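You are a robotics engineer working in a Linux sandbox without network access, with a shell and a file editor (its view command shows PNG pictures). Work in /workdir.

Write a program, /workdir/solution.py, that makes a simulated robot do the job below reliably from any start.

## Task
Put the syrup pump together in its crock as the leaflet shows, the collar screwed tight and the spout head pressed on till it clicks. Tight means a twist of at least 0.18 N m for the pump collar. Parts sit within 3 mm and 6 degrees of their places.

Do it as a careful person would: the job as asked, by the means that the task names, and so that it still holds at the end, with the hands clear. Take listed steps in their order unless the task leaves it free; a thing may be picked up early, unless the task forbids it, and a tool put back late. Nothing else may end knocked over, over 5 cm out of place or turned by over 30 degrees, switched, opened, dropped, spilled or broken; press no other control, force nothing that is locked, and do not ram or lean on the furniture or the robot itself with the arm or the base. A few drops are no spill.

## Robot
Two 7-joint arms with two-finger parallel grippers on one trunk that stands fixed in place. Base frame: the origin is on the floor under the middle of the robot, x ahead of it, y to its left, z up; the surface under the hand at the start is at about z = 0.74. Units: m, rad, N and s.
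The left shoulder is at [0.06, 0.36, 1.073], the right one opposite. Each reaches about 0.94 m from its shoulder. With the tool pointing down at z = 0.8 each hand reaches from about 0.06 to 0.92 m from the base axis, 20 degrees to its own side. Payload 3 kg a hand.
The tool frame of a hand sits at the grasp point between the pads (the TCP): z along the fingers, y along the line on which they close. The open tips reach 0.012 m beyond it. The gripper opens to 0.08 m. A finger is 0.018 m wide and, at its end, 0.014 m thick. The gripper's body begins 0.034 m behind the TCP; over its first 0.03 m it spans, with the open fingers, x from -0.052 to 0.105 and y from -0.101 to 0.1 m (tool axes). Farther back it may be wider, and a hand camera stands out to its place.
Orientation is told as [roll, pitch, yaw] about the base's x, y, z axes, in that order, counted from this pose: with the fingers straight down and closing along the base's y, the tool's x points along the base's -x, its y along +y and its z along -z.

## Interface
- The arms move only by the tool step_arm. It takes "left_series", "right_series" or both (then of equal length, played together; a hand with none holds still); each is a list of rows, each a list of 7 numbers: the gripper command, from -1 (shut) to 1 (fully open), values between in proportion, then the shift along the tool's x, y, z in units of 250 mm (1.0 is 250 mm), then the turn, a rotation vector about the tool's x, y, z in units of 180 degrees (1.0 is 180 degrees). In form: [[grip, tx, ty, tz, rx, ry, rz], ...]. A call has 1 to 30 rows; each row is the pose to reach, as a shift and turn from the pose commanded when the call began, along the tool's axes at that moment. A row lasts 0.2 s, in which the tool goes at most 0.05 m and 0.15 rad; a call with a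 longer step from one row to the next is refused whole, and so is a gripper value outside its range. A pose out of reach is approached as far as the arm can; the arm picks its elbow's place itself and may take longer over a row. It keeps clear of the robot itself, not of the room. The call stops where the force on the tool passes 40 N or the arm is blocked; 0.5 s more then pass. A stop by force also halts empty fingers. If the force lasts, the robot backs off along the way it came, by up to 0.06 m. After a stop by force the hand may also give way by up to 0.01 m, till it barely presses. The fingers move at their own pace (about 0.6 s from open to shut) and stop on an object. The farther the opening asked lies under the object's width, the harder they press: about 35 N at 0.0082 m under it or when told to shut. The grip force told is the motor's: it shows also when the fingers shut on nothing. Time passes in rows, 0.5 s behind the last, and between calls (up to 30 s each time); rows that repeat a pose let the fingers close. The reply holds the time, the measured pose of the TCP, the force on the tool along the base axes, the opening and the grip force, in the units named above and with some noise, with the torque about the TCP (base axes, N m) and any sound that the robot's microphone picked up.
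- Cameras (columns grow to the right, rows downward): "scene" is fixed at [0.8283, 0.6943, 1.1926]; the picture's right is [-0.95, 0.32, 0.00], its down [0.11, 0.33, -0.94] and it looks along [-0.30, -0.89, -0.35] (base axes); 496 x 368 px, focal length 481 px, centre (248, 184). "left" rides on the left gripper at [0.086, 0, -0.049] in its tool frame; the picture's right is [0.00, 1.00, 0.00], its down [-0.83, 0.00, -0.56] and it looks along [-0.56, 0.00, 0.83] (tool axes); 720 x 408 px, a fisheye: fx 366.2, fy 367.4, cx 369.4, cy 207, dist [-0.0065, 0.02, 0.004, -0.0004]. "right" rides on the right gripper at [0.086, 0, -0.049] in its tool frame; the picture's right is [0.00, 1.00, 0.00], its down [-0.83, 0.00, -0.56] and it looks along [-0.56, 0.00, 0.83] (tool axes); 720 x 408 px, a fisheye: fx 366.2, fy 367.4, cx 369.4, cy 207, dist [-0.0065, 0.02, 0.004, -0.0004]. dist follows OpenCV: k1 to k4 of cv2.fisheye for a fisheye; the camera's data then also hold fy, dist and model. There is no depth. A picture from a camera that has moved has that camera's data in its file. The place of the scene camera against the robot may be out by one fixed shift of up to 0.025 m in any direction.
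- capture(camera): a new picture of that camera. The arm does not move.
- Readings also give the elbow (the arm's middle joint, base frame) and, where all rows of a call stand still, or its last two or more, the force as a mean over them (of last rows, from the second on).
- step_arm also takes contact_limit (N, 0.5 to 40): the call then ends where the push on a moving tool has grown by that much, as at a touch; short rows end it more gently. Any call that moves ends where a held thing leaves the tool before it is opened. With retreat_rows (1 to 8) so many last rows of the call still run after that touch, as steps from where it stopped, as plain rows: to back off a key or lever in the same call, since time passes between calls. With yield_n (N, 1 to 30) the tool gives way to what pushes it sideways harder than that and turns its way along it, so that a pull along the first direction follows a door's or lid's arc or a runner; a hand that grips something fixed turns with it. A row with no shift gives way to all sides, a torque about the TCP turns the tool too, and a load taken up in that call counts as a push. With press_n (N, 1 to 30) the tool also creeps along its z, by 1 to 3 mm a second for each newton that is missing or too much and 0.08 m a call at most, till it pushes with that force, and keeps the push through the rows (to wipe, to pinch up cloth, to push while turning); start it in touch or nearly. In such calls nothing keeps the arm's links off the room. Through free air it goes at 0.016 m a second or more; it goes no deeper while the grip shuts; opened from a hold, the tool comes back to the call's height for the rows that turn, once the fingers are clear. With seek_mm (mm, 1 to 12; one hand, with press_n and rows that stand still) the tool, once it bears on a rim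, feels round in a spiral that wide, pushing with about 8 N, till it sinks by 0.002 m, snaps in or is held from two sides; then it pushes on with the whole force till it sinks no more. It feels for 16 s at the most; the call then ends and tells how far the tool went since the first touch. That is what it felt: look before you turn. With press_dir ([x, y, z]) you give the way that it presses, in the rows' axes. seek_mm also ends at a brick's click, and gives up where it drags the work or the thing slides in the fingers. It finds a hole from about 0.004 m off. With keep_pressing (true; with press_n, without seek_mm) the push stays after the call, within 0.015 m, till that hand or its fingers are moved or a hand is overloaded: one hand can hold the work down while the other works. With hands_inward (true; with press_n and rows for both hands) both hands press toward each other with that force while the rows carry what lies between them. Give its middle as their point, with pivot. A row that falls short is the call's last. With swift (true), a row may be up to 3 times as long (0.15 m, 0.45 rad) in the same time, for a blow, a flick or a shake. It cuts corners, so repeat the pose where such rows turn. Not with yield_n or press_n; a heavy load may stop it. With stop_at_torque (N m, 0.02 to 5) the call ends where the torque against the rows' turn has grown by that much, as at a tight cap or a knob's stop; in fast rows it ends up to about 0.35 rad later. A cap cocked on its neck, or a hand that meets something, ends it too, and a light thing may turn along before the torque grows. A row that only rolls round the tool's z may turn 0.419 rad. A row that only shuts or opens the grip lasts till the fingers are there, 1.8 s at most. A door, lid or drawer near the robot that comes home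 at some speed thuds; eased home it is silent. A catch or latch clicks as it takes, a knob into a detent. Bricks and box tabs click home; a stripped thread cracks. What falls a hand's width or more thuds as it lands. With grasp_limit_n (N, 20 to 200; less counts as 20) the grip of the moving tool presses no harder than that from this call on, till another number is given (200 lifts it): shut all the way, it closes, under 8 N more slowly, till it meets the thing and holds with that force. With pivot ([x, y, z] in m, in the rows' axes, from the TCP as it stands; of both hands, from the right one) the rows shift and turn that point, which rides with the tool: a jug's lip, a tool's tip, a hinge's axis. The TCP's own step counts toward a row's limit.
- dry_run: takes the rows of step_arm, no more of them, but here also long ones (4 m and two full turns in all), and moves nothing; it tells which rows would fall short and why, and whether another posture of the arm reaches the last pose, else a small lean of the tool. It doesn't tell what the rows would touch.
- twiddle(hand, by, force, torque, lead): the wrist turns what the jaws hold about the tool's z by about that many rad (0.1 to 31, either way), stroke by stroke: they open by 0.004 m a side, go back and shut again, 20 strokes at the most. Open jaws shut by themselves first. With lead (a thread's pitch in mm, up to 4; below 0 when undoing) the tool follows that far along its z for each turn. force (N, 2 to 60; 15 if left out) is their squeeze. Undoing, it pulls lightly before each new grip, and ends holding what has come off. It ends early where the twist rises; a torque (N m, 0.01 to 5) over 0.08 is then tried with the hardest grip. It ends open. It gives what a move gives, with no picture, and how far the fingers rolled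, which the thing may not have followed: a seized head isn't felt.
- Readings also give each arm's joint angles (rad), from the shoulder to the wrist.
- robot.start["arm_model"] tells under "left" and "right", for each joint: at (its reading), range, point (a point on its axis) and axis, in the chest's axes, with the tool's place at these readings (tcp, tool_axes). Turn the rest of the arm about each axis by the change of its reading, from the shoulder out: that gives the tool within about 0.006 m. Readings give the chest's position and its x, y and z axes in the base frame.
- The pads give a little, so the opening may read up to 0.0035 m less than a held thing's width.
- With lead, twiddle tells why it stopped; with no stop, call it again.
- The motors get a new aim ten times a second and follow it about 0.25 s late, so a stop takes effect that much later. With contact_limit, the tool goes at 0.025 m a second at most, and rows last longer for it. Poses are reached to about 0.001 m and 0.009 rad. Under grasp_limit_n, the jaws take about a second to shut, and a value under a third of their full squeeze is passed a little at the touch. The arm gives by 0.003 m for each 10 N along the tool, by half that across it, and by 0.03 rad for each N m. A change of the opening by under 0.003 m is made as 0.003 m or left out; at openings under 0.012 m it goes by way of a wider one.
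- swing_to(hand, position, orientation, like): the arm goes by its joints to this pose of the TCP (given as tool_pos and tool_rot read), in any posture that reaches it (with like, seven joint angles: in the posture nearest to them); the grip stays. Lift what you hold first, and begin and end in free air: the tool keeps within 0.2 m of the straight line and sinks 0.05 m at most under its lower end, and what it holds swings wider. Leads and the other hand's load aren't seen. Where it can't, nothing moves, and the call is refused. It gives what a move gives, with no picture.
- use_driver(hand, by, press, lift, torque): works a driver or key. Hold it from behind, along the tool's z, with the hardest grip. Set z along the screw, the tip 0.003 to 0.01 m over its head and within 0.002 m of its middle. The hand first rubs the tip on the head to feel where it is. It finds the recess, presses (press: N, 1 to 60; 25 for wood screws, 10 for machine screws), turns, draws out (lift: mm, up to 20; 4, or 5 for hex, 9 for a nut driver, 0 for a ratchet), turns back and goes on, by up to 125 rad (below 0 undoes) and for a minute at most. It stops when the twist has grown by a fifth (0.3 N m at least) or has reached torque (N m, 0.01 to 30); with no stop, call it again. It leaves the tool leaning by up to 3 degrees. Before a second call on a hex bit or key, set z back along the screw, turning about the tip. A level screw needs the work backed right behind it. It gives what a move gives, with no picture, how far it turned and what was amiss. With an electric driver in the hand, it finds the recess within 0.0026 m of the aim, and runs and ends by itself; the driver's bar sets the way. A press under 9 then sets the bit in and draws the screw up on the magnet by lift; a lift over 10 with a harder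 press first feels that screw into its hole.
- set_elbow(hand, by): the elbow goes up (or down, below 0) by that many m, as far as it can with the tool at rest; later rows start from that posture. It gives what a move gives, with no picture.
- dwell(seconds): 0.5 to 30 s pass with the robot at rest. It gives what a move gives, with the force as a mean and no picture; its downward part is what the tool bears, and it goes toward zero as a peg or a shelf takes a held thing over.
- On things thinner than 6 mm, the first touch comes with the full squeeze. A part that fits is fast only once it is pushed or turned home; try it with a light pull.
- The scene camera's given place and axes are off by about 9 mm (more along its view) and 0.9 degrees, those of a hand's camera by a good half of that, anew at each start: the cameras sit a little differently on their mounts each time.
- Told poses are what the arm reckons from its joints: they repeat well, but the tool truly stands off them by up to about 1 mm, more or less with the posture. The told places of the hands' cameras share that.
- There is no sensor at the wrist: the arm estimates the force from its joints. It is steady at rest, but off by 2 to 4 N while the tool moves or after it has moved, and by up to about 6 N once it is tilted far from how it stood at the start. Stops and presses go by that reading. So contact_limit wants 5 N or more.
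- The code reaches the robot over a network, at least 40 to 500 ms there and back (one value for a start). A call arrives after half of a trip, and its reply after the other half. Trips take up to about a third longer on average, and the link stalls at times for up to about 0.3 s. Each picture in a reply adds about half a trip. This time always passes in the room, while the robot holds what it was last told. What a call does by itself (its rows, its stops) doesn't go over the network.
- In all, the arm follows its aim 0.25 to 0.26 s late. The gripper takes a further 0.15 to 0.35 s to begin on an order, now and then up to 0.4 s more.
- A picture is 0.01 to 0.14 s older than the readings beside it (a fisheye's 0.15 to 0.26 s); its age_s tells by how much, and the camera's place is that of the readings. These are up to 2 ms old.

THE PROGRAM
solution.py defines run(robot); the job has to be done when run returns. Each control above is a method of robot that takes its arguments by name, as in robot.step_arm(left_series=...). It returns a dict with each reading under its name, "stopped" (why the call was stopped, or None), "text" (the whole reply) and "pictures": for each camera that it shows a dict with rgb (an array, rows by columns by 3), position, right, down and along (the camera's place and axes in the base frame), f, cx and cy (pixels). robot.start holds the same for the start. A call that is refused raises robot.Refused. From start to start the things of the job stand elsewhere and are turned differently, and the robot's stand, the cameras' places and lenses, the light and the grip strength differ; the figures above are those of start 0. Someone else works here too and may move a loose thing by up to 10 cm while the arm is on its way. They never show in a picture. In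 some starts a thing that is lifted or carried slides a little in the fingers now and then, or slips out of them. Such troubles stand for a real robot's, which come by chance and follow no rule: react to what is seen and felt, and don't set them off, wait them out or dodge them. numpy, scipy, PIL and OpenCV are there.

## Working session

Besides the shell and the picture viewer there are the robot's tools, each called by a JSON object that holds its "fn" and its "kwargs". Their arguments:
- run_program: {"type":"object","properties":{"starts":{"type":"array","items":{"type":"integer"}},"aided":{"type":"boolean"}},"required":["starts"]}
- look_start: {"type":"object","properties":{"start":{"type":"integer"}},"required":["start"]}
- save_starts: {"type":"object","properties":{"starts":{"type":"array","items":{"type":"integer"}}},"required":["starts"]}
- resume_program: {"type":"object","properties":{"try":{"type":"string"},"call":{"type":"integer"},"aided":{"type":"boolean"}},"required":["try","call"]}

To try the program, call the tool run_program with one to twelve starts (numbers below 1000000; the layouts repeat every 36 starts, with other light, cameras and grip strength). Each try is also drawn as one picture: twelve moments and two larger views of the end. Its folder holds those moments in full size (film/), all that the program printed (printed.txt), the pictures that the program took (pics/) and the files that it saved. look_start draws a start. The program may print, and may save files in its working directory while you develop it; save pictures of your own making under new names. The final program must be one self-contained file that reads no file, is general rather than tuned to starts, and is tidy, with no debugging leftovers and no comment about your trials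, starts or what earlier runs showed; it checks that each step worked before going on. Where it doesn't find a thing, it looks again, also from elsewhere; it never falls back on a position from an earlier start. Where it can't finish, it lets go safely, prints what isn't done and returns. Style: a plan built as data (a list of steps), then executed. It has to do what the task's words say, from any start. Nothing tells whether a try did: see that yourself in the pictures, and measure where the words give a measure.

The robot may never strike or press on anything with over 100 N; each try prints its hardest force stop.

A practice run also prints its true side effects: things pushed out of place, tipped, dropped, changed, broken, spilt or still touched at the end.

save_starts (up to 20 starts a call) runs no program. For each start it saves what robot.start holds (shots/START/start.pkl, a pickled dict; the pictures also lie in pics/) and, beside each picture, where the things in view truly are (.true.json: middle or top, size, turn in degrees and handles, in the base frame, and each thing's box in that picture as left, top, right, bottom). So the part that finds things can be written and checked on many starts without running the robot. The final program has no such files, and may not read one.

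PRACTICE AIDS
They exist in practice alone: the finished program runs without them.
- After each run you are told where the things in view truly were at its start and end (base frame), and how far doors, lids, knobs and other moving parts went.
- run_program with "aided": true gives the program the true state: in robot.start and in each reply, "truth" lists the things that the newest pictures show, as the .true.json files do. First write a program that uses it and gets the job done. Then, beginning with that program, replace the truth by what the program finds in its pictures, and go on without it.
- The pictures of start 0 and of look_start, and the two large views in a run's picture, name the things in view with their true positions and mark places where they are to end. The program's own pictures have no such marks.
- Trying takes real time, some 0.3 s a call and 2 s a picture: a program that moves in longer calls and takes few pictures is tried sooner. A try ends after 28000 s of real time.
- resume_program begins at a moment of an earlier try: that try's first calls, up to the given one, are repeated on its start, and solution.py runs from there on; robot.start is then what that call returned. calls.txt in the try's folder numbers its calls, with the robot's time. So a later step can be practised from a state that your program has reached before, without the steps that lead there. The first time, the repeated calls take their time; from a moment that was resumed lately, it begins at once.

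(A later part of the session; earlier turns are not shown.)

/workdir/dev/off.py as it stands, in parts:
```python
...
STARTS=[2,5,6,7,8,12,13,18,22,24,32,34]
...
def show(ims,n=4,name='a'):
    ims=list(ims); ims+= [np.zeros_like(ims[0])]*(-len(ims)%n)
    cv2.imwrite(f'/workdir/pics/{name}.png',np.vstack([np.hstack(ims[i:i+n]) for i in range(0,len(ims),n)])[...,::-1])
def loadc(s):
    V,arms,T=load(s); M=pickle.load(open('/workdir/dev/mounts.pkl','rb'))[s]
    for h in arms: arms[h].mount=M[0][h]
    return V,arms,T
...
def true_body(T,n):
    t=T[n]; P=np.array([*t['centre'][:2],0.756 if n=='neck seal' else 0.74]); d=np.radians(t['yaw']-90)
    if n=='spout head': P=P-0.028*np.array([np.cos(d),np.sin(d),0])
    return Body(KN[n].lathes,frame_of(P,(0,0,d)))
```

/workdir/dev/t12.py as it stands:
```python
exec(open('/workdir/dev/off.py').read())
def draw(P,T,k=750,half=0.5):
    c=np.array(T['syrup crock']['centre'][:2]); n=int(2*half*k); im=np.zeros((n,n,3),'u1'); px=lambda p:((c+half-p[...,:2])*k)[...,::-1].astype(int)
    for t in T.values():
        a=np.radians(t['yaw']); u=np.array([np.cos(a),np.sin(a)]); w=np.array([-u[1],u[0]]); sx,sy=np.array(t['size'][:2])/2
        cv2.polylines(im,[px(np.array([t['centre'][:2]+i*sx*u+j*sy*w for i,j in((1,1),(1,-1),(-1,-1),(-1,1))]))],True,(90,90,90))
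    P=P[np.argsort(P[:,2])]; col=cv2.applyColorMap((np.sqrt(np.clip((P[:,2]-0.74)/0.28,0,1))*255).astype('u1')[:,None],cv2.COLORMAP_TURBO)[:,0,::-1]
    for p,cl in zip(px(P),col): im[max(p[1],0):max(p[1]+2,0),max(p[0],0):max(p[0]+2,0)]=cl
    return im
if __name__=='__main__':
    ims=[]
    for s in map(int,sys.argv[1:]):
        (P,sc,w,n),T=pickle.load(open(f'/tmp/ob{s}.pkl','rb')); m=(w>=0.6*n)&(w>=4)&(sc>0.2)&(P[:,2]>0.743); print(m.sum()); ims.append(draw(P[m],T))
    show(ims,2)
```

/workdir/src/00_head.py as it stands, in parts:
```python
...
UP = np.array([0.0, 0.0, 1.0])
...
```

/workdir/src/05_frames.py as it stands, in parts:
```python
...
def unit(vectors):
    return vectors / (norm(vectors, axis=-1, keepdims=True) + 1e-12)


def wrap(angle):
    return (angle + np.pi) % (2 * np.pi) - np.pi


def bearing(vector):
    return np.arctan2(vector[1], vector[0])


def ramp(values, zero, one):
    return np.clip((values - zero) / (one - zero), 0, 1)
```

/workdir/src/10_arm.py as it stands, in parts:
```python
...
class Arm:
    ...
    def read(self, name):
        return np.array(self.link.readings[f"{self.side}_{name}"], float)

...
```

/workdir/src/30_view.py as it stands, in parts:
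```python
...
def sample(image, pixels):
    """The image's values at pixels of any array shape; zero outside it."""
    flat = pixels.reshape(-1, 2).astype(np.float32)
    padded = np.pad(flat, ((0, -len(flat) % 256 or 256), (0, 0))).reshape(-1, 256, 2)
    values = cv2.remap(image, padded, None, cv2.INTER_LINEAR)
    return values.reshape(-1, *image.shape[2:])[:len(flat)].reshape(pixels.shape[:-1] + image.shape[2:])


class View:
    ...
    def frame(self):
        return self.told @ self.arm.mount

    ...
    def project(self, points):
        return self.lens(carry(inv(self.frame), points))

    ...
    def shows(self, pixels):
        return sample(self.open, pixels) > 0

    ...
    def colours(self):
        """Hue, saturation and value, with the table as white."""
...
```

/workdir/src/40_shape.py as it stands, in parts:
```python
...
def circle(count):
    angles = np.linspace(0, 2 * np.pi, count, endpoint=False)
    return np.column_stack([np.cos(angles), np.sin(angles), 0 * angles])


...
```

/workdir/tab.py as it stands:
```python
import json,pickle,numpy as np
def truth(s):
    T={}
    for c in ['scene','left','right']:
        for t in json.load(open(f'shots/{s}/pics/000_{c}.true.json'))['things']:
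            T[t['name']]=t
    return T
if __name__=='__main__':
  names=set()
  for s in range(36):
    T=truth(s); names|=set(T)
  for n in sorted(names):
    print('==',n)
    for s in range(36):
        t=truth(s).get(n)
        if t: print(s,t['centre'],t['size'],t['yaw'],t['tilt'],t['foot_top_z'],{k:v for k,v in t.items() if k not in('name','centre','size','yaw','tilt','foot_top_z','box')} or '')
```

```bash
cd /workdir; cat solution.py | tail -120; cat tab.txt | head -50; cat dev/tab.py
```

```text
    def go(self, goal, **options):
        stopped = self.move(goal, **options)
        if stopped:
            raise Trouble(f"the {self.side} arm stopped: {stopped}")

    def creep(self, goal):
        """Goes to a goal nearby with care; friction in the joints makes the repeats necessary."""
        for _ in range(3):
            self.go(goal, step=0.01)
            if norm(difference(self.frame, goal)[0]) < 0.0003:
                break

    def feel(self, goal):
        """Goes toward the goal till something is in the way, and returns how far is left."""
        left = norm(difference(self.frame, goal)[0])
        for _ in range(6):
            stopped = self.move(goal, step=0.005, contact_limit=TOUCH)
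            before, left = left, norm(difference(self.frame, goal)[0])
            if not stopped or left > before - 0.001:
                break
        return left

    def nearest_in_reach(self, frame):
        """The frame, drawn toward the shoulder as far as it has to be, and the joint angles for it."""
        inward = unit((self.shoulder - frame[:3, 3]) * [1, 1, 0])
        frames = np.array([frame_of(by * inward) @ frame for by in np.arange(0, 0.4, 0.01)])
        angles, slack = self.chain.solve(frames)
        best = np.minimum(slack, 0.35).argmax()
        return frames[best], angles[best]

    def overhead(self, frame):
        return self.nearest_in_reach(raised(frame, max(TRAVEL_Z - frame[2, 3], 0)))

    def rise(self):
        if self.frame[2, 3] < TRAVEL_Z - 0.03:
            self.go(self.overhead(self.frame)[0])

    def travel(self, goal):
        """Rises, swings over the things on the table, and comes down to the goal."""
        self.rise()
        above, angles = self.overhead(goal)
        roll_pitch_yaw = Rotation.from_matrix(above[:3, :3] @ hand_frame(np.zeros(3))[:3, :3]).as_euler("xyz")
        reply = self.link.call("swing_to", hand=self.side, position=above[:3, 3].tolist(),
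                               orientation=roll_pitch_yaw.tolist(), like=angles.tolist())
        if reply["stopped"]:
            raise Trouble(f"the {self.side} arm stopped: {reply['stopped']}")
        if norm(difference(self.frame, goal)[0]) > 0.002:
            self.go(goal)

    def park(self):
        place = np.array([0.38, 0.5 * self.outward, TRAVEL_Z + 0.02])
        if norm(self.frame[:3, 3] - place) > 0.03:
            self.travel(hand_frame(place))


# ---------------------------------------------------------------- room for the hand

# The hand without its fingers, as boxes in the tool frame: (x0, x1, y0, y1, z0, z1).
HAND_BOXES = [
    (-0.020, 0.020, -0.090, 0.090, -0.125, -0.034),  # body
    (-0.016, 0.016, -0.103, 0.103, -0.125, -0.038),  # its ends
    (-0.052, -0.020, -0.013, 0.013, -0.090, -0.041),  # box on its back
    (0.068, 0.099, -0.018, 0.018, -0.090, -0.048),  # camera
    (0.020, 0.111, -0.018, 0.018, -0.102, -0.061),  # its rear and its stalk
    (-0.046, 0.046, -0.046, 0.046, -0.280, -0.090),  # wrist
    (-0.028, 0.028, 0.030, 0.096, -0.162, -0.110),  # wrist's handle
]
ARM_RADIUS = 0.068


def hand_boxes(opening):
    half = opening / 2
    fingers = [(-0.009, 0.009, half, half + 0.015, -0.008, 0.012), (-0.011, 0.011, half + 0.004, half + 0.027, -0.034, -0.008)]
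    fingers += [(x0, x1, -y1, -y0, z0, z1) for x0, x1, y0, y1, z0, z1 in fingers]
    return np.array(HAND_BOXES + fingers).reshape(-1, 3, 2)


def headroom(frame, opening):
    """How far each box of the hand is over the table."""
    return frame[2, 3] + (hand_boxes(opening) * frame[2, :3, None]).min(2).sum(1) - TABLE_Z


def gaps(frame, joints, opening, points):
    """Each point's distance from hand and forearm; below zero inside them."""
    boxes, local = hand_boxes(opening), carry(inv(frame), points)
    result = np.ones(len(points))
    near = (np.abs(local[:, :2]) < 0.14).all(1) & (local[:, 2] < 0.04)
    outside = np.maximum(boxes[:, :, 0] - local[near, None], local[near, None] - boxes[:, :, 1])
    result[near] = (norm(np.maximum(outside, 0), axis=2) + np.minimum(outside.max(2), 0)).min(1)
    wrist, limb = joints[5], joints[3] - joints[5]
    along = np.clip((points - wrist) @ limb / (limb @ limb), 0, 1)
    return np.minimum(result, norm(points - wrist - along[:, None] * limb, axis=1) - ARM_RADIUS)


def columns(points):
    """The points, thinned, with the room under them filled: the hand comes from above."""
    filled = np.vstack([points - depth * UP for depth in np.arange(0, 0.3, 0.03)])
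    filled = filled[filled[:, 2] > TABLE_Z + 0.002]
    return filled[np.unique((filled / [0.004, 0.004, 0.008]).astype(int), axis=0, return_index=True)[1]]


def crowding(frame, joints, opening, solid, clutter):
    """Zero with room to spare, about 2 where the hand grazes something, and more where it would hit it.

    Solid points are exact; clutter has some stray points, so it counts by their number.
    """
    least = min(gaps(frame, joints, opening, solid).min(initial=1), headroom(frame, opening)[:len(HAND_BOXES)].min())
    return 2.5 * np.exp(-least / 0.003) + 0.3 * np.exp(-np.maximum(gaps(frame, joints, opening, clutter), -0.002) / 0.003).sum()


import pickle
def run(robot):
    link=Link(robot); l,r=Arm(link,'left'),Arm(link,'right'); l.park(); r.park()
    a=l; a.jaws(0.03); out=[]
    r.travel(hand_frame([0.52,-0.16,1.14],1.57,-0.9))
    for yaw,lean in ((0,0),(-1.57,0),(1.2,0),(-3.0,0)):
        a.travel(hand_frame([0.52,0.12,1.03],yaw,lean))
        p=link.call('capture',camera='right')['pictures']['right']; out.append((dict(pic=p,hand='right',pose=np.r_[r.read('tool_pos'),r.read('tool_rot')],w=0.08),a.frame))
        pickle.dump(out,open('h.pkl','wb'))
== card holder
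7 [0.44, 0.565, 0.751] [0.068, 0.072, 0.022] -90.0 0 [0.74, 0.762] 
11 [0.49, 0.415, 0.751] [0.068, 0.072, 0.022] -90.0 0 [0.74, 0.762] 
15 [0.852, 0.442, 0.751] [0.068, 0.072, 0.022] -135.0 0 [0.74, 0.762] 
17 [0.44, 0.465, 0.751] [0.068, 0.072, 0.022] -90.0 0 [0.74, 0.762] 
22 [0.852, 0.371, 0.751] [0.068, 0.072, 0.022] -135.0 0 [0.74, 0.762] 
26 [0.852, 0.371, 0.751] [0.068, 0.072, 0.022] -135.0 0 [0.74, 0.762] 
== drying block
1 [0.76, 0.095, 0.765] [0.17, 0.06, 0.05] -135.0 0 [0.74, 0.79] 
2 [0.76, 0.025, 0.765] [0.17, 0.06, 0.05] -135.0 0 [0.74, 0.79] 
4 [0.57, 0.205, 0.765] [0.17, 0.06, 0.05] -90.0 0 [0.74, 0.79] 
5 [0.76, 0.095, 0.765] [0.17, 0.06, 0.05] -135.0 0 [0.74, 0.79] 
6 [0.76, 0.095, 0.765] [0.17, 0.06, 0.05] -135.0 0 [0.74, 0.79] 
7 [0.62, 0.255, 0.765] [0.17, 0.06, 0.05] -90.0 0 [0.74, 0.79] 
9 [0.76, 0.025, 0.765] [0.17, 0.06, 0.05] -135.0 0 [0.74, 0.79] 
10 [0.76, 0.095, 0.765] [0.17, 0.06, 0.05] -135.0 0 [0.74, 0.79] 
11 [0.67, 0.105, 0.765] [0.17, 0.06, 0.05] -90.0 0 [0.74, 0.79] 
14 [0.831, 0.025, 0.765] [0.17, 0.06, 0.05] -135.0 0 [0.74, 0.79] 
15 [0.76, 0.095, 0.765] [0.17, 0.06, 0.05] -135.0 0 [0.74, 0.79] 
16 [0.795, 0.06, 0.765] [0.17, 0.06, 0.05] -135.0 0 [0.74, 0.79] 
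17 [0.62, 0.155, 0.765] [0.17, 0.06, 0.05] -90.0 0 [0.74, 0.79] 
20 [0.76, 0.095, 0.765] [0.17, 0.06, 0.05] -135.0 0 [0.74, 0.79] 
21 [0.52, 0.255, 0.765] [0.17, 0.06, 0.05] -90.0 0 [0.74, 0.79] 
22 [0.76, 0.025, 0.765] [0.17, 0.06, 0.05] -135.0 0 [0.74, 0.79] 
24 [0.791, 0.057, 0.765] [0.17, 0.06, 0.05] -135.0 0 [0.74, 0.79] 
25 [0.62, 0.255, 0.765] [0.17, 0.06, 0.05] -90.0 0 [0.74, 0.79] 
26 [0.76, 0.025, 0.765] [0.17, 0.06, 0.05] -135.0 0 [0.74, 0.79] 
27 [0.795, 0.131, 0.765] [0.17, 0.06, 0.05] -135.0 0 [0.74, 0.79] 
29 [0.52, 0.155, 0.765] [0.17, 0.06, 0.05] -90.0 0 [0.74, 0.79] 
32 [0.549, 0.489, 0.765] [0.17, 0.06, 0.05] -105.0 0 [0.74, 0.79] 
33 [0.76, 0.095, 0.765] [0.17, 0.06, 0.05] -135.0 0 [0.74, 0.79] 
35 [0.831, 0.025, 0.765] [0.17, 0.06, 0.05] -135.0 0 [0.74, 0.79] 
== hopper lid
4 [0.626, 0.558, 0.754] [0.091, 0.091, 0.029] -90.0 0 [0.74, 0.769] 
21 [0.576, 0.608, 0.754] [0.091, 0.091, 0.029] -90.0 0 [0.74, 0.769] 
29 [0.576, 0.508, 0.754] [0.091, 0.091, 0.029] -90.0 0 [0.74, 0.769] 
== hopper seal
4 [0.508, 0.516, 0.747] [0.058, 0.058, 0.015] -90.0 0 [0.74, 0.755] 
7 [0.558, 0.566, 0.747] [0.058, 0.058, 0.015] -90.0 0 [0.74, 0.755] 
11 [0.608, 0.416, 0.747] [0.058, 0.058, 0.015] -90.0 0 [0.74, 0.755] 
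17 [0.558, 0.466, 0.747] [0.058, 0.058, 0.015] -90.0 0 [0.74, 0.755] 
21 [0.458, 0.566, 0.747] [0.058, 0.058, 0.015] -90.0 0 [0.74, 0.755] 
22 [0.936, 0.288, 0.747] [0.058, 0.058, 0.015] -135.0 0 [0.74, 0.755] 
25 [0.558, 0.566, 0.747] [0.058, 0.058, 0.015] -90.0 0 [0.74, 0.755] 
29 [0.458, 0.466, 0.747] [0.058, 0.058, 0.015] -90.0 0 [0.74, 0.755] 
== neck seal
0 [0.568, 0.063, 0.759] [0.041, 0.041, 0.006] -125.0 0 [0.756, 0.762] 
1 [0.605, 0.117, 0.759] [0.041, 0.041, 0.006] -128.0 0 [0.756, 0.762] 
2 [0.603, 0.05, 0.759] [0.041, 0.041, 0.006] -126.0 0 [0.756, 0.762] 
3 [0.616, 0.169, 0.759] [0.041, 0.041, 0.006] -154.0 0 [0.756, 0.762] cat: dev/tab.py: No such file or directory
```

```bash
cd /workdir; cat tab.py; cat dev/e6.py | head -120; ls runs/023_start2 runs/024_start21; cat shots/0/pics/000_scene.true.json | head -60
```

```text
import json,pickle,numpy as np
def truth(s):
    T={}
    for c in ['scene','left','right']:
        for t in json.load(open(f'shots/{s}/pics/000_{c}.true.json'))['things']:
            T[t['name']]=t
    return T
if __name__=='__main__':
  names=set()
  for s in range(36):
    T=truth(s); names|=set(T)
  for n in sorted(names):
    print('==',n)
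    for s in range(36):
        t=truth(s).get(n)
        if t: print(s,t['centre'],t['size'],t['yaw'],t['tilt'],t['foot_top_z'],{k:v for k,v in t.items() if k not in('name','centre','size','yaw','tilt','foot_top_z','box')} or '')
def run(robot):
    A=Aid(robot)
    A.T.update({t['name']:t for t in TRUE if t['name'] in('spout head','portion ring','syrup crock')})
    w=A.arms['left']; a=A.arms['right']
    a.aim=a.pose(); a.grip=0.7
    a.go(shifted(a.aim,[0,0,0.12]))
    C=np.array([0.635,0.0015,0.929])
    a,g=take(A,'portion ring',0.7545,0.05,sides=('right',))
    yaw=nominal_yaw(a.shoulder,C)
    A.over(a,pose_of(C+[0,0,0.04],0,yaw),1.02); a.bring(np.array([0,0,0.0145]),C+[0,0,0.008]); A.cap(a,'r2','ring','plunger'); A.cap(w,'w0')
    a.go(shifted(a.aim,[0,0,-0.055]),step=0.003,contact_limit=6); A.say(a,'in'); A.cap(a,'r3','ring','plunger'); A.cap(w,'w1')
    a.go(shifted(a.aim,[0,0,0.001])); a.jaws(0.05); a.go(shifted(a.aim,[0,0,0.08])); A.cap(a,'r4','ring'); A.cap(w,'w2')
    t=A.T['spout head']; d=np.radians(t['yaw']-90); H=np.array(t['centre'])-0.028*np.array([np.cos(d),np.sin(d),0])
    print(H,d)
    for k,(az,el) in enumerate([(d+np.pi/2+2*np.pi*0,0.5),(d+np.pi,0.9),(d+np.pi/2,1.3)]):
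        A.watch(a,H,0.2,wrap(az),el); A.cap(a,f's{k}')
runs/023_start2:
calls.txt
data.pkl
film
film.png
pics
printed.txt
solution.py

runs/024_start21:
calls.txt
data.pkl
film
film.png
pics
printed.txt
solution.py
{"time_s": 0.0, "things": [{"name": "neck seal", "centre": [0.568, 0.063, 0.759], "size": [0.041, 0.041, 0.006], "yaw": -125.0, "tilt": 0, "foot_top_z": [0.756, 0.762], "box": [252, 275, 276, 291]}, {"name": "pump barrel", "centre": [0.878, 0.013, 0.796], "size": [0.045, 0.045, 0.112], "yaw": -125.0, "tilt": 0, "foot_top_z": [0.74, 0.852], "box": [46, 241, 80, 313]}, {"name": "valve ball", "centre": [0.709, 0.101, 0.748], "size": [0.016, 0.016, 0.016], "yaw": 151.0, "tilt": 0, "foot_top_z": [0.74, 0.756], "box": [182, 313, 192, 323]}, {"name": "pump spring", "centre": [0.726, 0.143, 0.765], "size": [0.024, 0.023, 0.05], "yaw": 23.0, "tilt": 0, "foot_top_z": [0.74, 0.79], "box": [172, 308, 190, 347]}, {"name": "pump plunger", "centre": [0.737, -0.151, 0.779], "size": [0.025, 0.025, 0.079], "yaw": -150.0, "tilt": 0, "foot_top_z": [0.74, 0.819], "box": [139, 213, 152, 253]}, {"name": "portion ring", "centre": [0.45, -0.054, 0.747], "size": [0.026, 0.026, 0.015], "yaw": 19.0, "tilt": 0, "foot_top_z": [0.74, 0.755], "box": [292, 241, 306, 254]}, {"name": "pump collar", "centre": [0.492, -0.152, 0.752], "size": [0.055, 0.055, 0.024], "yaw": -26.0, "tilt": 0, "foot_top_z": [0.74, 0.764], "box": [249, 217, 275, 239]}, {"name": "spout head", "centre": [0.37, -0.149, 0.755], "size": [0.036, 0.092, 0.031], "yaw": -152.0, "tilt": 0, "foot_top_z": [0.74, 0.771], "box": [296, 207, 332, 229]}, {"name": "valve rest", "centre": [0.587, 0.089, 0.75], "size": [0.12, 0.05, 0.021], "yaw": -125.0, "tilt": 0, "foot_top_z": [0.74, 0.761], "box": [234, 278, 282, 328]}, {"name": "syrup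 crock", "centre": [0.601, -0.106, 0.809], "size": [0.112, 0.112, 0.138], "yaw": -135.0, "tilt": 0, "foot_top_z": [0.74, 0.878], "box": [188, 181, 247, 263]}]}
```

{"fn": "look_start", "kwargs": {"start": 22}}

```text
clock: 0.0
left_tool_pos: [0.6497, 0.1511, 1.0364]
left_tool_rot: [0.0, 0.002, 0.0]
left_wrist_force: [0.0, 0.0, 0.0]
left_moment: [0.0, 0.0, 0.0]
left_opening: 0.08
left_gripper_force: 0.1
left_joint angles: [0.262, 0.264, 0.086, 1.812, -0.026, 1.068, 0.358]
left_elbow: [0.214, 0.311, 1.3571]
right_tool_pos: [0.5649, -0.3793, 1.1339]
right_tool_rot: [0.0, 0.0, 0.002]
right_wrist_force: [0.0, 0.0, 0.0]
right_moment: [0.0, 0.0, 0.0]
right_opening: 0.08
right_gripper_force: 0.0
right_joint angles: [-0.044, -0.168, 0.005, 2.098, 0.002, 1.213, -0.04]
right_elbow: [0.0891, -0.3609, 1.3981]
chest position: [0.0001, -0.0, 1.0728]
chest axes: [[1.0, 0.0, 0.0], [0.0, 1.0, 0.0], [0.0, 0.0, 1.0]]
pictures: runs/030_start22/pics/000_scene.png, runs/030_start22/pics/000_right.png, runs/030_start22/pics/000_left.png
```

View /workdir/runs/030_start22/pics/000_scene.png

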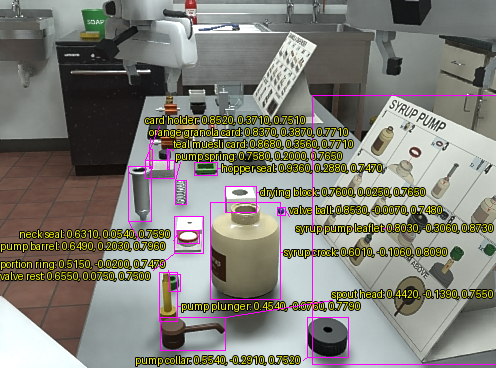

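```bash
cd /workdir; tail -75 runs/024_start21/solution.py; tail -5 runs/024_start21/printed.txt; tail -3 runs/024_start21/calls.txt
```

```text
        h=a.side; r=s.link.call('capture',camera=h); p=r['pictures'][h]; L=s.link.readings; s.note(r)
        pickle.dump(dict(pic=p,hand=h,pos=L.get(h+'_tool_pos'),rot=L.get(h+'_tool_rot'),w=L.get(h+'_opening'),q=L.get(h+'_joint angles'),truth=r.get('truth')),open(name+'.pkl','wb'))
        cv2.imwrite(name+'.png',p['rgb'][...,::-1])
        for t in r.get('truth',[]):
            if any(n in t['name'] for n in names): print('   T',name,t['name'],t['centre'],'tilt',t['tilt'],'yaw',t['yaw'],t['foot_top_z'])
    def cloud(s,skip):
        P=[]
        for n,t in s.T.items():
            if n==skip: continue
            foot=np.array([*t['centre'][:2],t['foot_top_z'][0]])
            if n in PROF and t['tilt']<10: P.append(lathe_points(PROF[n])+foot); continue
            sx,sy,sz=t['size']; g=np.stack(np.meshgrid(np.linspace(-sx/2,sx/2,int(sx/.01)+2),np.linspace(-sy/2,sy/2,int(sy/.01)+2)),-1).reshape(-1,2)
            z=np.full(len(g),sz)
            if 'leaflet' in n: z=sz*np.clip((g[:,1]+sy/2)/0.13,0,1)
            if 'valve rest' in n: z=np.where(g[:,0]>0,0.005,0.015)
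            P.append(foot+Rotation.from_euler('z',t['yaw'],degrees=True).apply(np.column_stack([g,z])))
        return np.vstack(P)
    def choose(s,name,point,width,pitches=(0,),yaws=None,sides=('left','right')):
        pts=s.cloud(name); pts=pts[np.linalg.norm(pts[:,:2]-point[:2],axis=1)<0.35]; best=None
        for h in sides:
            a=s.arms[h]; y0=nominal_yaw(a.shoulder,point)
            for pitch in pitches:
                for yaw in (y0+np.arange(-3.4,3.5,0.2) if yaws is None else yaws):
                    pose=pose_of(point,pitch,yaw)
                    if not in_reach(a,pose,0.01): continue
                    c=clearance(a,pose,width,pts)
                    sc=min(c,0.02)-0.02*abs(pitch)-0.002*abs(yaw-y0)-0.01*np.linalg.norm(point[:2]-a.shoulder[:2])
                    if best is None or sc>best[0]: best=(sc,c,a,pose)
        print('choose',name,best[2].side,best[3],'clear',round(best[1],4)); return best[2],best[3]
    def park(s,a):
        p=pose_of([0.38,0.5 if a.side=='left' else -0.5,1.12]); up=a.aim.copy(); up[2]=max(up[2],1.05)
        if np.linalg.norm(a.aim[:3]-p[:3])>0.02: a.go(up,p)
    def other(s,a): return s.arms['left' if a.side=='right' else 'right']
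    def over(s,a,pose,z=1.05):
        up=a.aim.copy(); up[2]=max(up[2],z); ov=pose.copy(); ov[2]=max(z,ov[2]); return a.go(up,ov,pose)
    def watch(s,a,target,dist,az,el):
        pose=pose_of([0,0,0],el-0.973,az); R=axes_of(pose); pose[:3]=np.array(target)-dist*(R@CAMA)-R@CAMP; s.over(a,pose)


def run(robot):
    A=Aid(robot); out=[]
    def shot(a,tag):
        h=a.side; r=A.link.call('capture',camera=h); p=r['pictures'][h]; L=A.link.readings; A.note(r)
        out.append(dict(tag=tag,pic=p,hand=h,pose=a.pose(),w=L.get(h+'_opening'),q=L.get(h+'_joint angles')))
    def to(a,g):
        up=a.aim.copy(); up[2]=max(up[2],1.08) if np.linalg.norm(g[:2]-up[:2])>0.01 else up[2]
        st=a.go(up,g,step=0.048,turn=0.14)
        if st or np.abs(a.pose()-g).max()>0.012: print('off',a.side,g,a.pose(),st)
    l,r=A.arms['left'],A.arms['right']
    for a in sorted((l,r),key=lambda a:-abs(a.aim[1])): A.park(a)
    for a,y in((l,0.2),(r,-0.2)):
        to(a,pose_of([0.56,y,1.1],0.5)); shot(a,'first')
    C=np.array(A.T['syrup crock']['centre'])+[0.003,-0.002,0]
    for a,sg in((r,-1),(l,1)):
        A.park(A.other(a))
        for k,dy in enumerate((0.22,0.04)):
            for dx,p in [(-0.22,0.4),(-0.06,0.45),(0.1,0.1)][::1 if k%2==0 else -1]:
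                g=pose_of([max(C[0]+dx,0.33),C[1]+sg*dy,1.08],p)
                while not in_reach(a,g,0.02): g[:2]+=0.02*(a.shoulder[:2]-g[:2])
                to(a,g); shot(a,'survey')
        y0=nominal_yaw(a.shoulder,C)+(-0.5 if a.side=='left' else 0.5)
        for k,z in enumerate((1.05,0.93)):
            for d in (-1.9,0,1.9)[::1 if k%2==0 else -1]:
                to(a,pose_of([C[0],C[1],z],0,y0+d)); shot(a,'calib')
    for n in ('neck seal','pump barrel','valve ball','pump spring','pump plunger','portion ring','pump collar','spout head'):
        t=A.T[n]; P=np.array(t['centre']); pts=A.cloud(None)
        if n=='spout head': d=np.radians(t['yaw']-90); P=P-0.028*np.array([np.cos(d),np.sin(d),0])
        a=l if P[1]>-0.02 else r; A.park(A.other(a)); y0=nominal_yaw(a.shoulder,P)+(-0.5 if a.side=='left' else 0.5); cnt=0
        for el,dist in((0.85,0.16),(1.3,0.16),(0.45,0.2)):
            for d in (-2.1,-0.7,0.7,2.1)[::1 if el!=1.3 else -1]:
                g=pose_of([0,0,0],el-0.973,y0+d); R=axes_of(g); g[:3]=P+[0,0,t['size'][2]*0.3]-dist*(R@CAMA)-R@CAMP
                if not in_reach(a,g,0.02) or min(clearance(a,shifted(g,[0,0,h]),0.08,pts) for h in(0,0.04,0.08,0.12))<0.02: continue
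                A.over(a,g,1.05); shot(a,n); cnt+=1
        print(n,cnt,end='; ')
    pickle.dump(dict(views=out,T=A.T),open('data.pkl','wb'))
solution.py:160: RuntimeWarning: invalid value encountered in sqrt
  elbow = shoulder + ahead * way + np.sqrt(UPPER_ARM ** 2 - ahead ** 2) * above / np.linalg.norm(above)
neck seal 10; pump barrel 11; valve ball 10; pump spring 9; pump plunger 7; portion ring 5; pump collar 10; spout head 12; 262 514.9 s step_arm
263 515.6 s step_arm
264 515.7 s capture
```

```bash
cd /workdir; grep -l -i "label\|band" dev/*.py; for f in t8 t9 t10 t11; do echo "## $f"; cat dev/$f.py | cut -c1-260; done
```

```text
dev/t13.py
## t8
exec(open('/workdir/dev/off.py').read())
def glit2(view):
    _, sat, val = cv2.split(view.colours)
    gx,gy=(cv2.Sobel(np.log(val+0.1),cv2.CV_32F,k,1-k,scale=1/8) for k in(1,0))
    xx,yy,xy=(cv2.GaussianBlur(a,(0,0),2.0) for a in(gx*gx,gy*gy,gx*gy))
    lo=np.sqrt(np.maximum((xx+yy)/2-np.hypot((xx-yy)/2,xy),0))
    return ramp(lo,0.012,0.04)*ramp(cv2.GaussianBlur(sat*val,(0,0),2),0.12,0.07)*ramp(cv2.GaussianBlur(val,(0,0),2),0.25,0.4)
ims=[]
for s in (13,18):
    V,arms,T=loadc(s); V=V[:26]; crock=true_body(T,'syrup crock'); patch=Patch(crock.foot,0.42,0.002); tb=true_body(T,'pump spring'); c=((tb.foot-patch.points[0,0])/0.002)[:2].astype(int)
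    for f in (glittering,glit2):
        k=Kind('s',SPRING.lathes,f,SPRING.spot); m=colour_map(V,k,patch,0.028); im=np.dstack([m*255]*3).astype('u1'); cv2.circle(im,tuple(map(int,c)),14,(255,0,0)); ims.append(im)
        print([(round(float(r),2),round(np.linalg.norm(p-tb.foot)*1e3)) for p,r in likely_spots(V,k,patch)])
    v=best_views(V,tb,(crock,))[0]; ims.append(overlay(v,[tb],patch.count,4))
show(ims,3)
## t9
exec(open('/workdir/dev/off.py').read())
for s in STARTS+[21,11,29]:
    V,arms,T=load(s); tb=true_body(T,'syrup crock'); F=search(V[:2],CROCK,Patch((0.6,0),0.55,0.004))
    print(s,[(round(a,2),round(b,2),round(np.linalg.norm(c.foot-tb.foot)*1e3)) for a,b,c in F[:3]])
## t10
exec(open('/workdir/dev/off.py').read())
def sweep(V,patch,hs):
    out=[]
    imgs=[np.log(v.smooth.mean(2)+20) for v in V]
    for h in hs:
        G=np.zeros((patch.count,patch.count,2),'f4'); D=G.copy(); N=np.zeros(G.shape[:2],'f4'); E=N.copy()
        for v,im in zip(V,imgs):
            a,sh=patch.seen_in(v,im,h); sh=cv2.erode(sh,np.ones((3,3)))
            gx,gy=(cv2.Sobel(a,cv2.CV_32F,k,1-k,scale=1/8) for k in(1,0)); m=gx*gx+gy*gy; w=sh/(m+0.02**2)
            sq=np.sqrt(w); G[...,0]+=gx*sq; G[...,1]+=gy*sq; D[...,0]+=(gx*gx-gy*gy)*w; D[...,1]+=2*gx*gy*w; N+=sh
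        out.append(((G**2).sum(2)/np.maximum(N,5)**2,np.hypot(D[...,0],D[...,1])/np.maximum(N,5),N))
    return [np.array(x) for x in zip(*out)]
ims=[]
for s in map(int,sys.argv[1:]):
    V,arms,T=loadc(s); V=V[:26]; crock=true_body(T,'syrup crock'); patch=Patch(crock.foot,0.45,0.002); hs=np.arange(-0.02,0.29,0.004); t=time.time()
    G,D,N=sweep(V,patch,hs); print(time.time()-t); pickle.dump((G.astype('f2'),D.astype('f2'),N.astype('u1'),hs),open(f'/tmp/sw{s}.pkl','wb'))
    for S,th in((G,0.35),(D,0.5)):
        S=np.array([cv2.GaussianBlur(x,(0,0),1.0) for x in S]); b=S.argmax(0); m=S.max(0)
        im=cv2.applyColorMap(np.clip((hs[b]+0.02)/0.31*255,0,255).astype('u1'),cv2.COLORMAP_TURBO)[...,::-1]*(m>th)[...,None]; im=np.ascontiguousarray(im)
        for n in('drying block','syrup pump leaflet','valve rest'):
            if n in T:
                t=T[n]; c=np.array(t['centre'][:2]); a=np.radians(t['yaw']); u=np.array([np.cos(a),np.sin(a)]); w=np.array([-u[1],u[0]]); sx,sy=np.array(t['size'][:2])/2
                cv2.polylines(im,[np.array([(c+i*sx*u+j*sy*w-patch.points[0,0,:2])/patch.cell for i,j in((1,1),(1,-1),(-1,-1),(-1,1))]).astype(int)],True,(120,120,120))
        ims.append(cv2.resize(im,None,fx=1.6,fy=1.6,interpolation=cv2.INTER_NEAREST))
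show(ims,2)
## t11
exec(open('/workdir/dev/t12.py').read().split("if __name__")[0])
from scipy.spatial import cKDTree
def obstacles(views, patch):
    images = [np.log(view.smooth.mean(2) + 20) for view in views]
    points, scores = [], []
    for height in np.arange(0, 0.28, 0.004):
        agreed, count = np.zeros((2, patch.count, patch.count), np.float32), 5
        for view, image in zip(views, images):
            level, shown = patch.seen_in(view, image, height)
            shown = cv2.erode(shown, None)
            slope = np.array([cv2.Sobel(level, cv2.CV_32F, k, 1 - k, scale=1 / 8) for k in (1, 0)])
            agreed += slope * (shown / np.sqrt((slope ** 2).sum(0) + 0.015 ** 2))
            count = count + shown
        score = cv2.GaussianBlur((agreed ** 2).sum(0) / count.astype(np.float32) ** 2, (0, 0), 0.8) * (1 if height else 1.15)
        points.append(patch.points[score > 0.16] + height * UP)
        scores.append(score[score > 0.16])
    points, scores = np.vstack(points), np.concatenate(scores)
    wins, seen = np.zeros((2, len(points)))
    for view in views:
        pixels = view.project(points)
        shown = view.shows(pixels)
        cells = tuple(pixels[shown].round().astype(int).T[::-1])
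        best = np.zeros(view.open.shape, np.float32)
        np.maximum.at(best, cells, scores[shown])
        wins[shown] += scores[shown] >= 0.93 * cv2.dilate(best, None)[cells]
        seen += shown
    return points,scores,wins,seen
if __name__=='__main__':
  for s in map(int,sys.argv[1:]):
    V,arms,T=loadc(s); V=V[:26]; crock=true_body(T,'syrup crock'); patch=Patch(crock.foot,0.48,0.0025); t=time.time()
    R=obstacles(V,patch); print(s,len(R[0]),time.time()-t); pickle.dump((R,T),open(f'/tmp/ob{s}.pkl','wb'))
```

{"fn": "save_starts", "kwargs": {"starts": [36,41,75,140,1003,52017,700001]}}

```text
shots/36: start.pkl, pics/000_scene.true.json, pics/000_right.true.json, pics/000_left.true.json
shots/41: start.pkl, pics/000_scene.true.json, pics/000_right.true.json, pics/000_left.true.json
shots/75: start.pkl, pics/000_scene.true.json, pics/000_right.true.json, pics/000_left.true.json
shots/140: start.pkl, pics/000_scene.true.json, pics/000_right.true.json, pics/000_left.true.json
shots/1003: start.pkl, pics/000_scene.true.json, pics/000_right.true.json, pics/000_left.true.json
shots/52017: start.pkl, pics/000_scene.true.json, pics/000_right.true.json, pics/000_left.true.json
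shots/700001: start.pkl, pics/000_scene.true.json, pics/000_right.true.json, pics/000_left.true.json
```

```bash
cd /workdir; cat dev/t13.py | cut -c1-260; python3 - <<'P'
from tab import truth
import numpy as np
for s in (36,41,75,140,1003,52017,700001):
    A,B=truth(s),truth(s%36)
    d=[(n,np.round(np.subtract(A[n]['centre'],B[n]['centre']),3).tolist(),np.round(np.subtract(A[n]['size'],B[n]['size']),3).tolist(),A[n]['yaw']-B[n]['yaw']) for n in A if n in B]
    print(s,s%36,[x for x in d if any(x[1]) or any(x[2]) or x[3]])
P
```

```text
exec(open('/workdir/dev/t12.py').read().split("if __name__")[0])
from scipy import ndimage
def grounded(points):
    cells = ((points - points.min(0)) / [0.012, 0.012, 0.02]).astype(int).T
    filled = np.zeros(cells.max(1) + 1)
    filled[tuple(cells)] = 1
    lumps = ndimage.label(filled, np.ones((3, 3, 3)))[0][tuple(cells)]
    return points[np.isin(lumps, lumps[points[:, 2] < TABLE_Z + 0.06]) & (np.bincount(lumps)[lumps] >= 25)]
ims=[]
for s in map(int,sys.argv[1:]):
    (P,sc,w,n),T=pickle.load(open(f'/tmp/ob{s}.pkl','rb')); m=(w>=0.55*n)&(w>=4)&(sc>0.17)&(P[:,2]>0.743); P=P[m]
    P=grounded(P); print(s,len(P)); ims.append(draw(P,T,k=480,half=0.42))
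show(ims,4)
36 0 []
41 5 []
75 3 []
140 32 [('pump plunger', [0.001, 0.0, 0.0], [0.0, 0.0, 0.0], 0.0), ('pump collar', [0.0, -0.001, 0.0], [0.0, 0.0, 0.0], 0.0), ('spout head', [0.001, 0.0, 0.0], [0.0, 0.0, 0.0], 0.0), ('drying block', [0.001, 0.0, 0.0], [0.0, 0.0, 0.0], 0.0), ('syrup pump leaflet', [0.001, 0.0, 0.0], [0.0, 0.0, 0.0], 0.0)]
1003 31 []
52017 33 []
700001 17 []
```

```bash
cd /workdir; cat >> src/55_find.py <<'E'


def label_bearing(views, crock):
    """The direction in which the crock's dark label faces, and how clearly it shows (0 to 1)."""
    outward = circle(720)
    points = crock.foot + 0.056 * outward + np.array([0.034, 0.038, 0.070, 0.074])[:, None, None] * UP
    total, weight = np.zeros((2, len(outward)))
    for view in views:
        pixels = view.project(points)
        facing = ramp((unit(view.frame[:3, 3] - points) * outward).sum(-1), 0.1, 0.3) * view.shows(pixels)
        values = sample(view.colours[..., 2], pixels)
        beside = sample(view.colours[..., 2], view.project(points[:1] + 0.056 * UP))
        total += (facing * (2 * ramp(values / (beside + 0.01), 0.75, 0.5) - 1)).sum(0)
        weight += facing.sum(0)
    ratings = ndimage.uniform_filter1d(total / np.maximum(weight, 2), 201, mode="wrap")
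    best = ndimage.gaussian_filter1d(ratings, 3, mode="wrap").argmax()
    return bearing(outward[best]), ratings[best]
E
cat > dev/t21.py <<'E'
exec(open('/workdir/dev/off.py').read())
ims=[]
for s in STARTS+[21,29,11]:
    V,arms,T=loadc(s); V=V[:26]; c=true_body(T,'syrup crock'); tb=bearing(c.frame[:3,0]); b,r=label_bearing(V,c)
    one=[(label_bearing([v],c),v) for v in V]; one=[(round(np.degrees(wrap(x[0]-tb)),1),round(x[1],2)) for x,v in one if x[1]>0.6]
    print(s,round(np.degrees(tb)),round(np.degrees(wrap(b-tb)),1),round(r,2),[(float(a),float(b)) for a,b in one])
    v=max(V,key=lambda v:label_bearing([v],c)[1]); an=tb+np.linspace(-1.5,1.5,400); P=c.foot+0.056*np.stack([np.cos(an),np.sin(an),0*an],-1)+np.linspace(0.11,0,200)[:,None,None]*UP
    ims.append(sample(v.rgb,v.project(P)))
show(ims,4)
E
python3 dev/t21.py
```

```text
2 135 0.5 0.91 [(-1.0, 0.85), (-1.5, 0.91), (2.0, 0.72)]
5 135 -0.5 0.94 [(-1.5, 0.85), (-2.5, 0.87), (2.0, 0.75)]
6 135 0.0 0.87 [(-3.0, 0.79), (-2.5, 0.88), (1.5, 0.76)]
7 -180 0.5 0.95 [(1.0, 1.0), (0.5, 0.99)]
8 135 0.5 0.8 [(-1.0, 0.84), (-1.0, 0.76), (4.0, 0.62)]
12 135 -1.5 0.89 [(-6.0, 0.77), (-2.5, 0.9), (1.5, 0.72)]
13 135 -1.5 0.76 [(-3.0, 0.88), (0.0, 0.69)]
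18 135 -0.5 0.77 [(-1.5, 0.67), (-1.0, 0.9)]
22 135 -0.5 0.73 [(-1.0, 0.68), (-1.5, 0.72), (1.5, 0.66)]
24 135 -1.5 0.95 [(-3.5, 0.9), (-3.0, 0.92), (1.0, 0.76)]
32 -180 0.5 0.75 [(2.0, 0.73), (1.0, 0.81), (-1.0, 0.91)]
34 135 0.0 0.93 [(-2.0, 0.85), (-1.0, 0.92), (2.5, 0.76)]
21 -180 0.5 0.86 [(3.0, 0.73), (3.5, 0.92), (-1.5, 0.7), (-2.0, 0.99)]
29 -180 0.5 0.75 [(1.0, 0.94), (-1.5, 0.98)]
11 -180 0.5 0.95 [(1.0, 0.99), (0.5, 0.99)]
```

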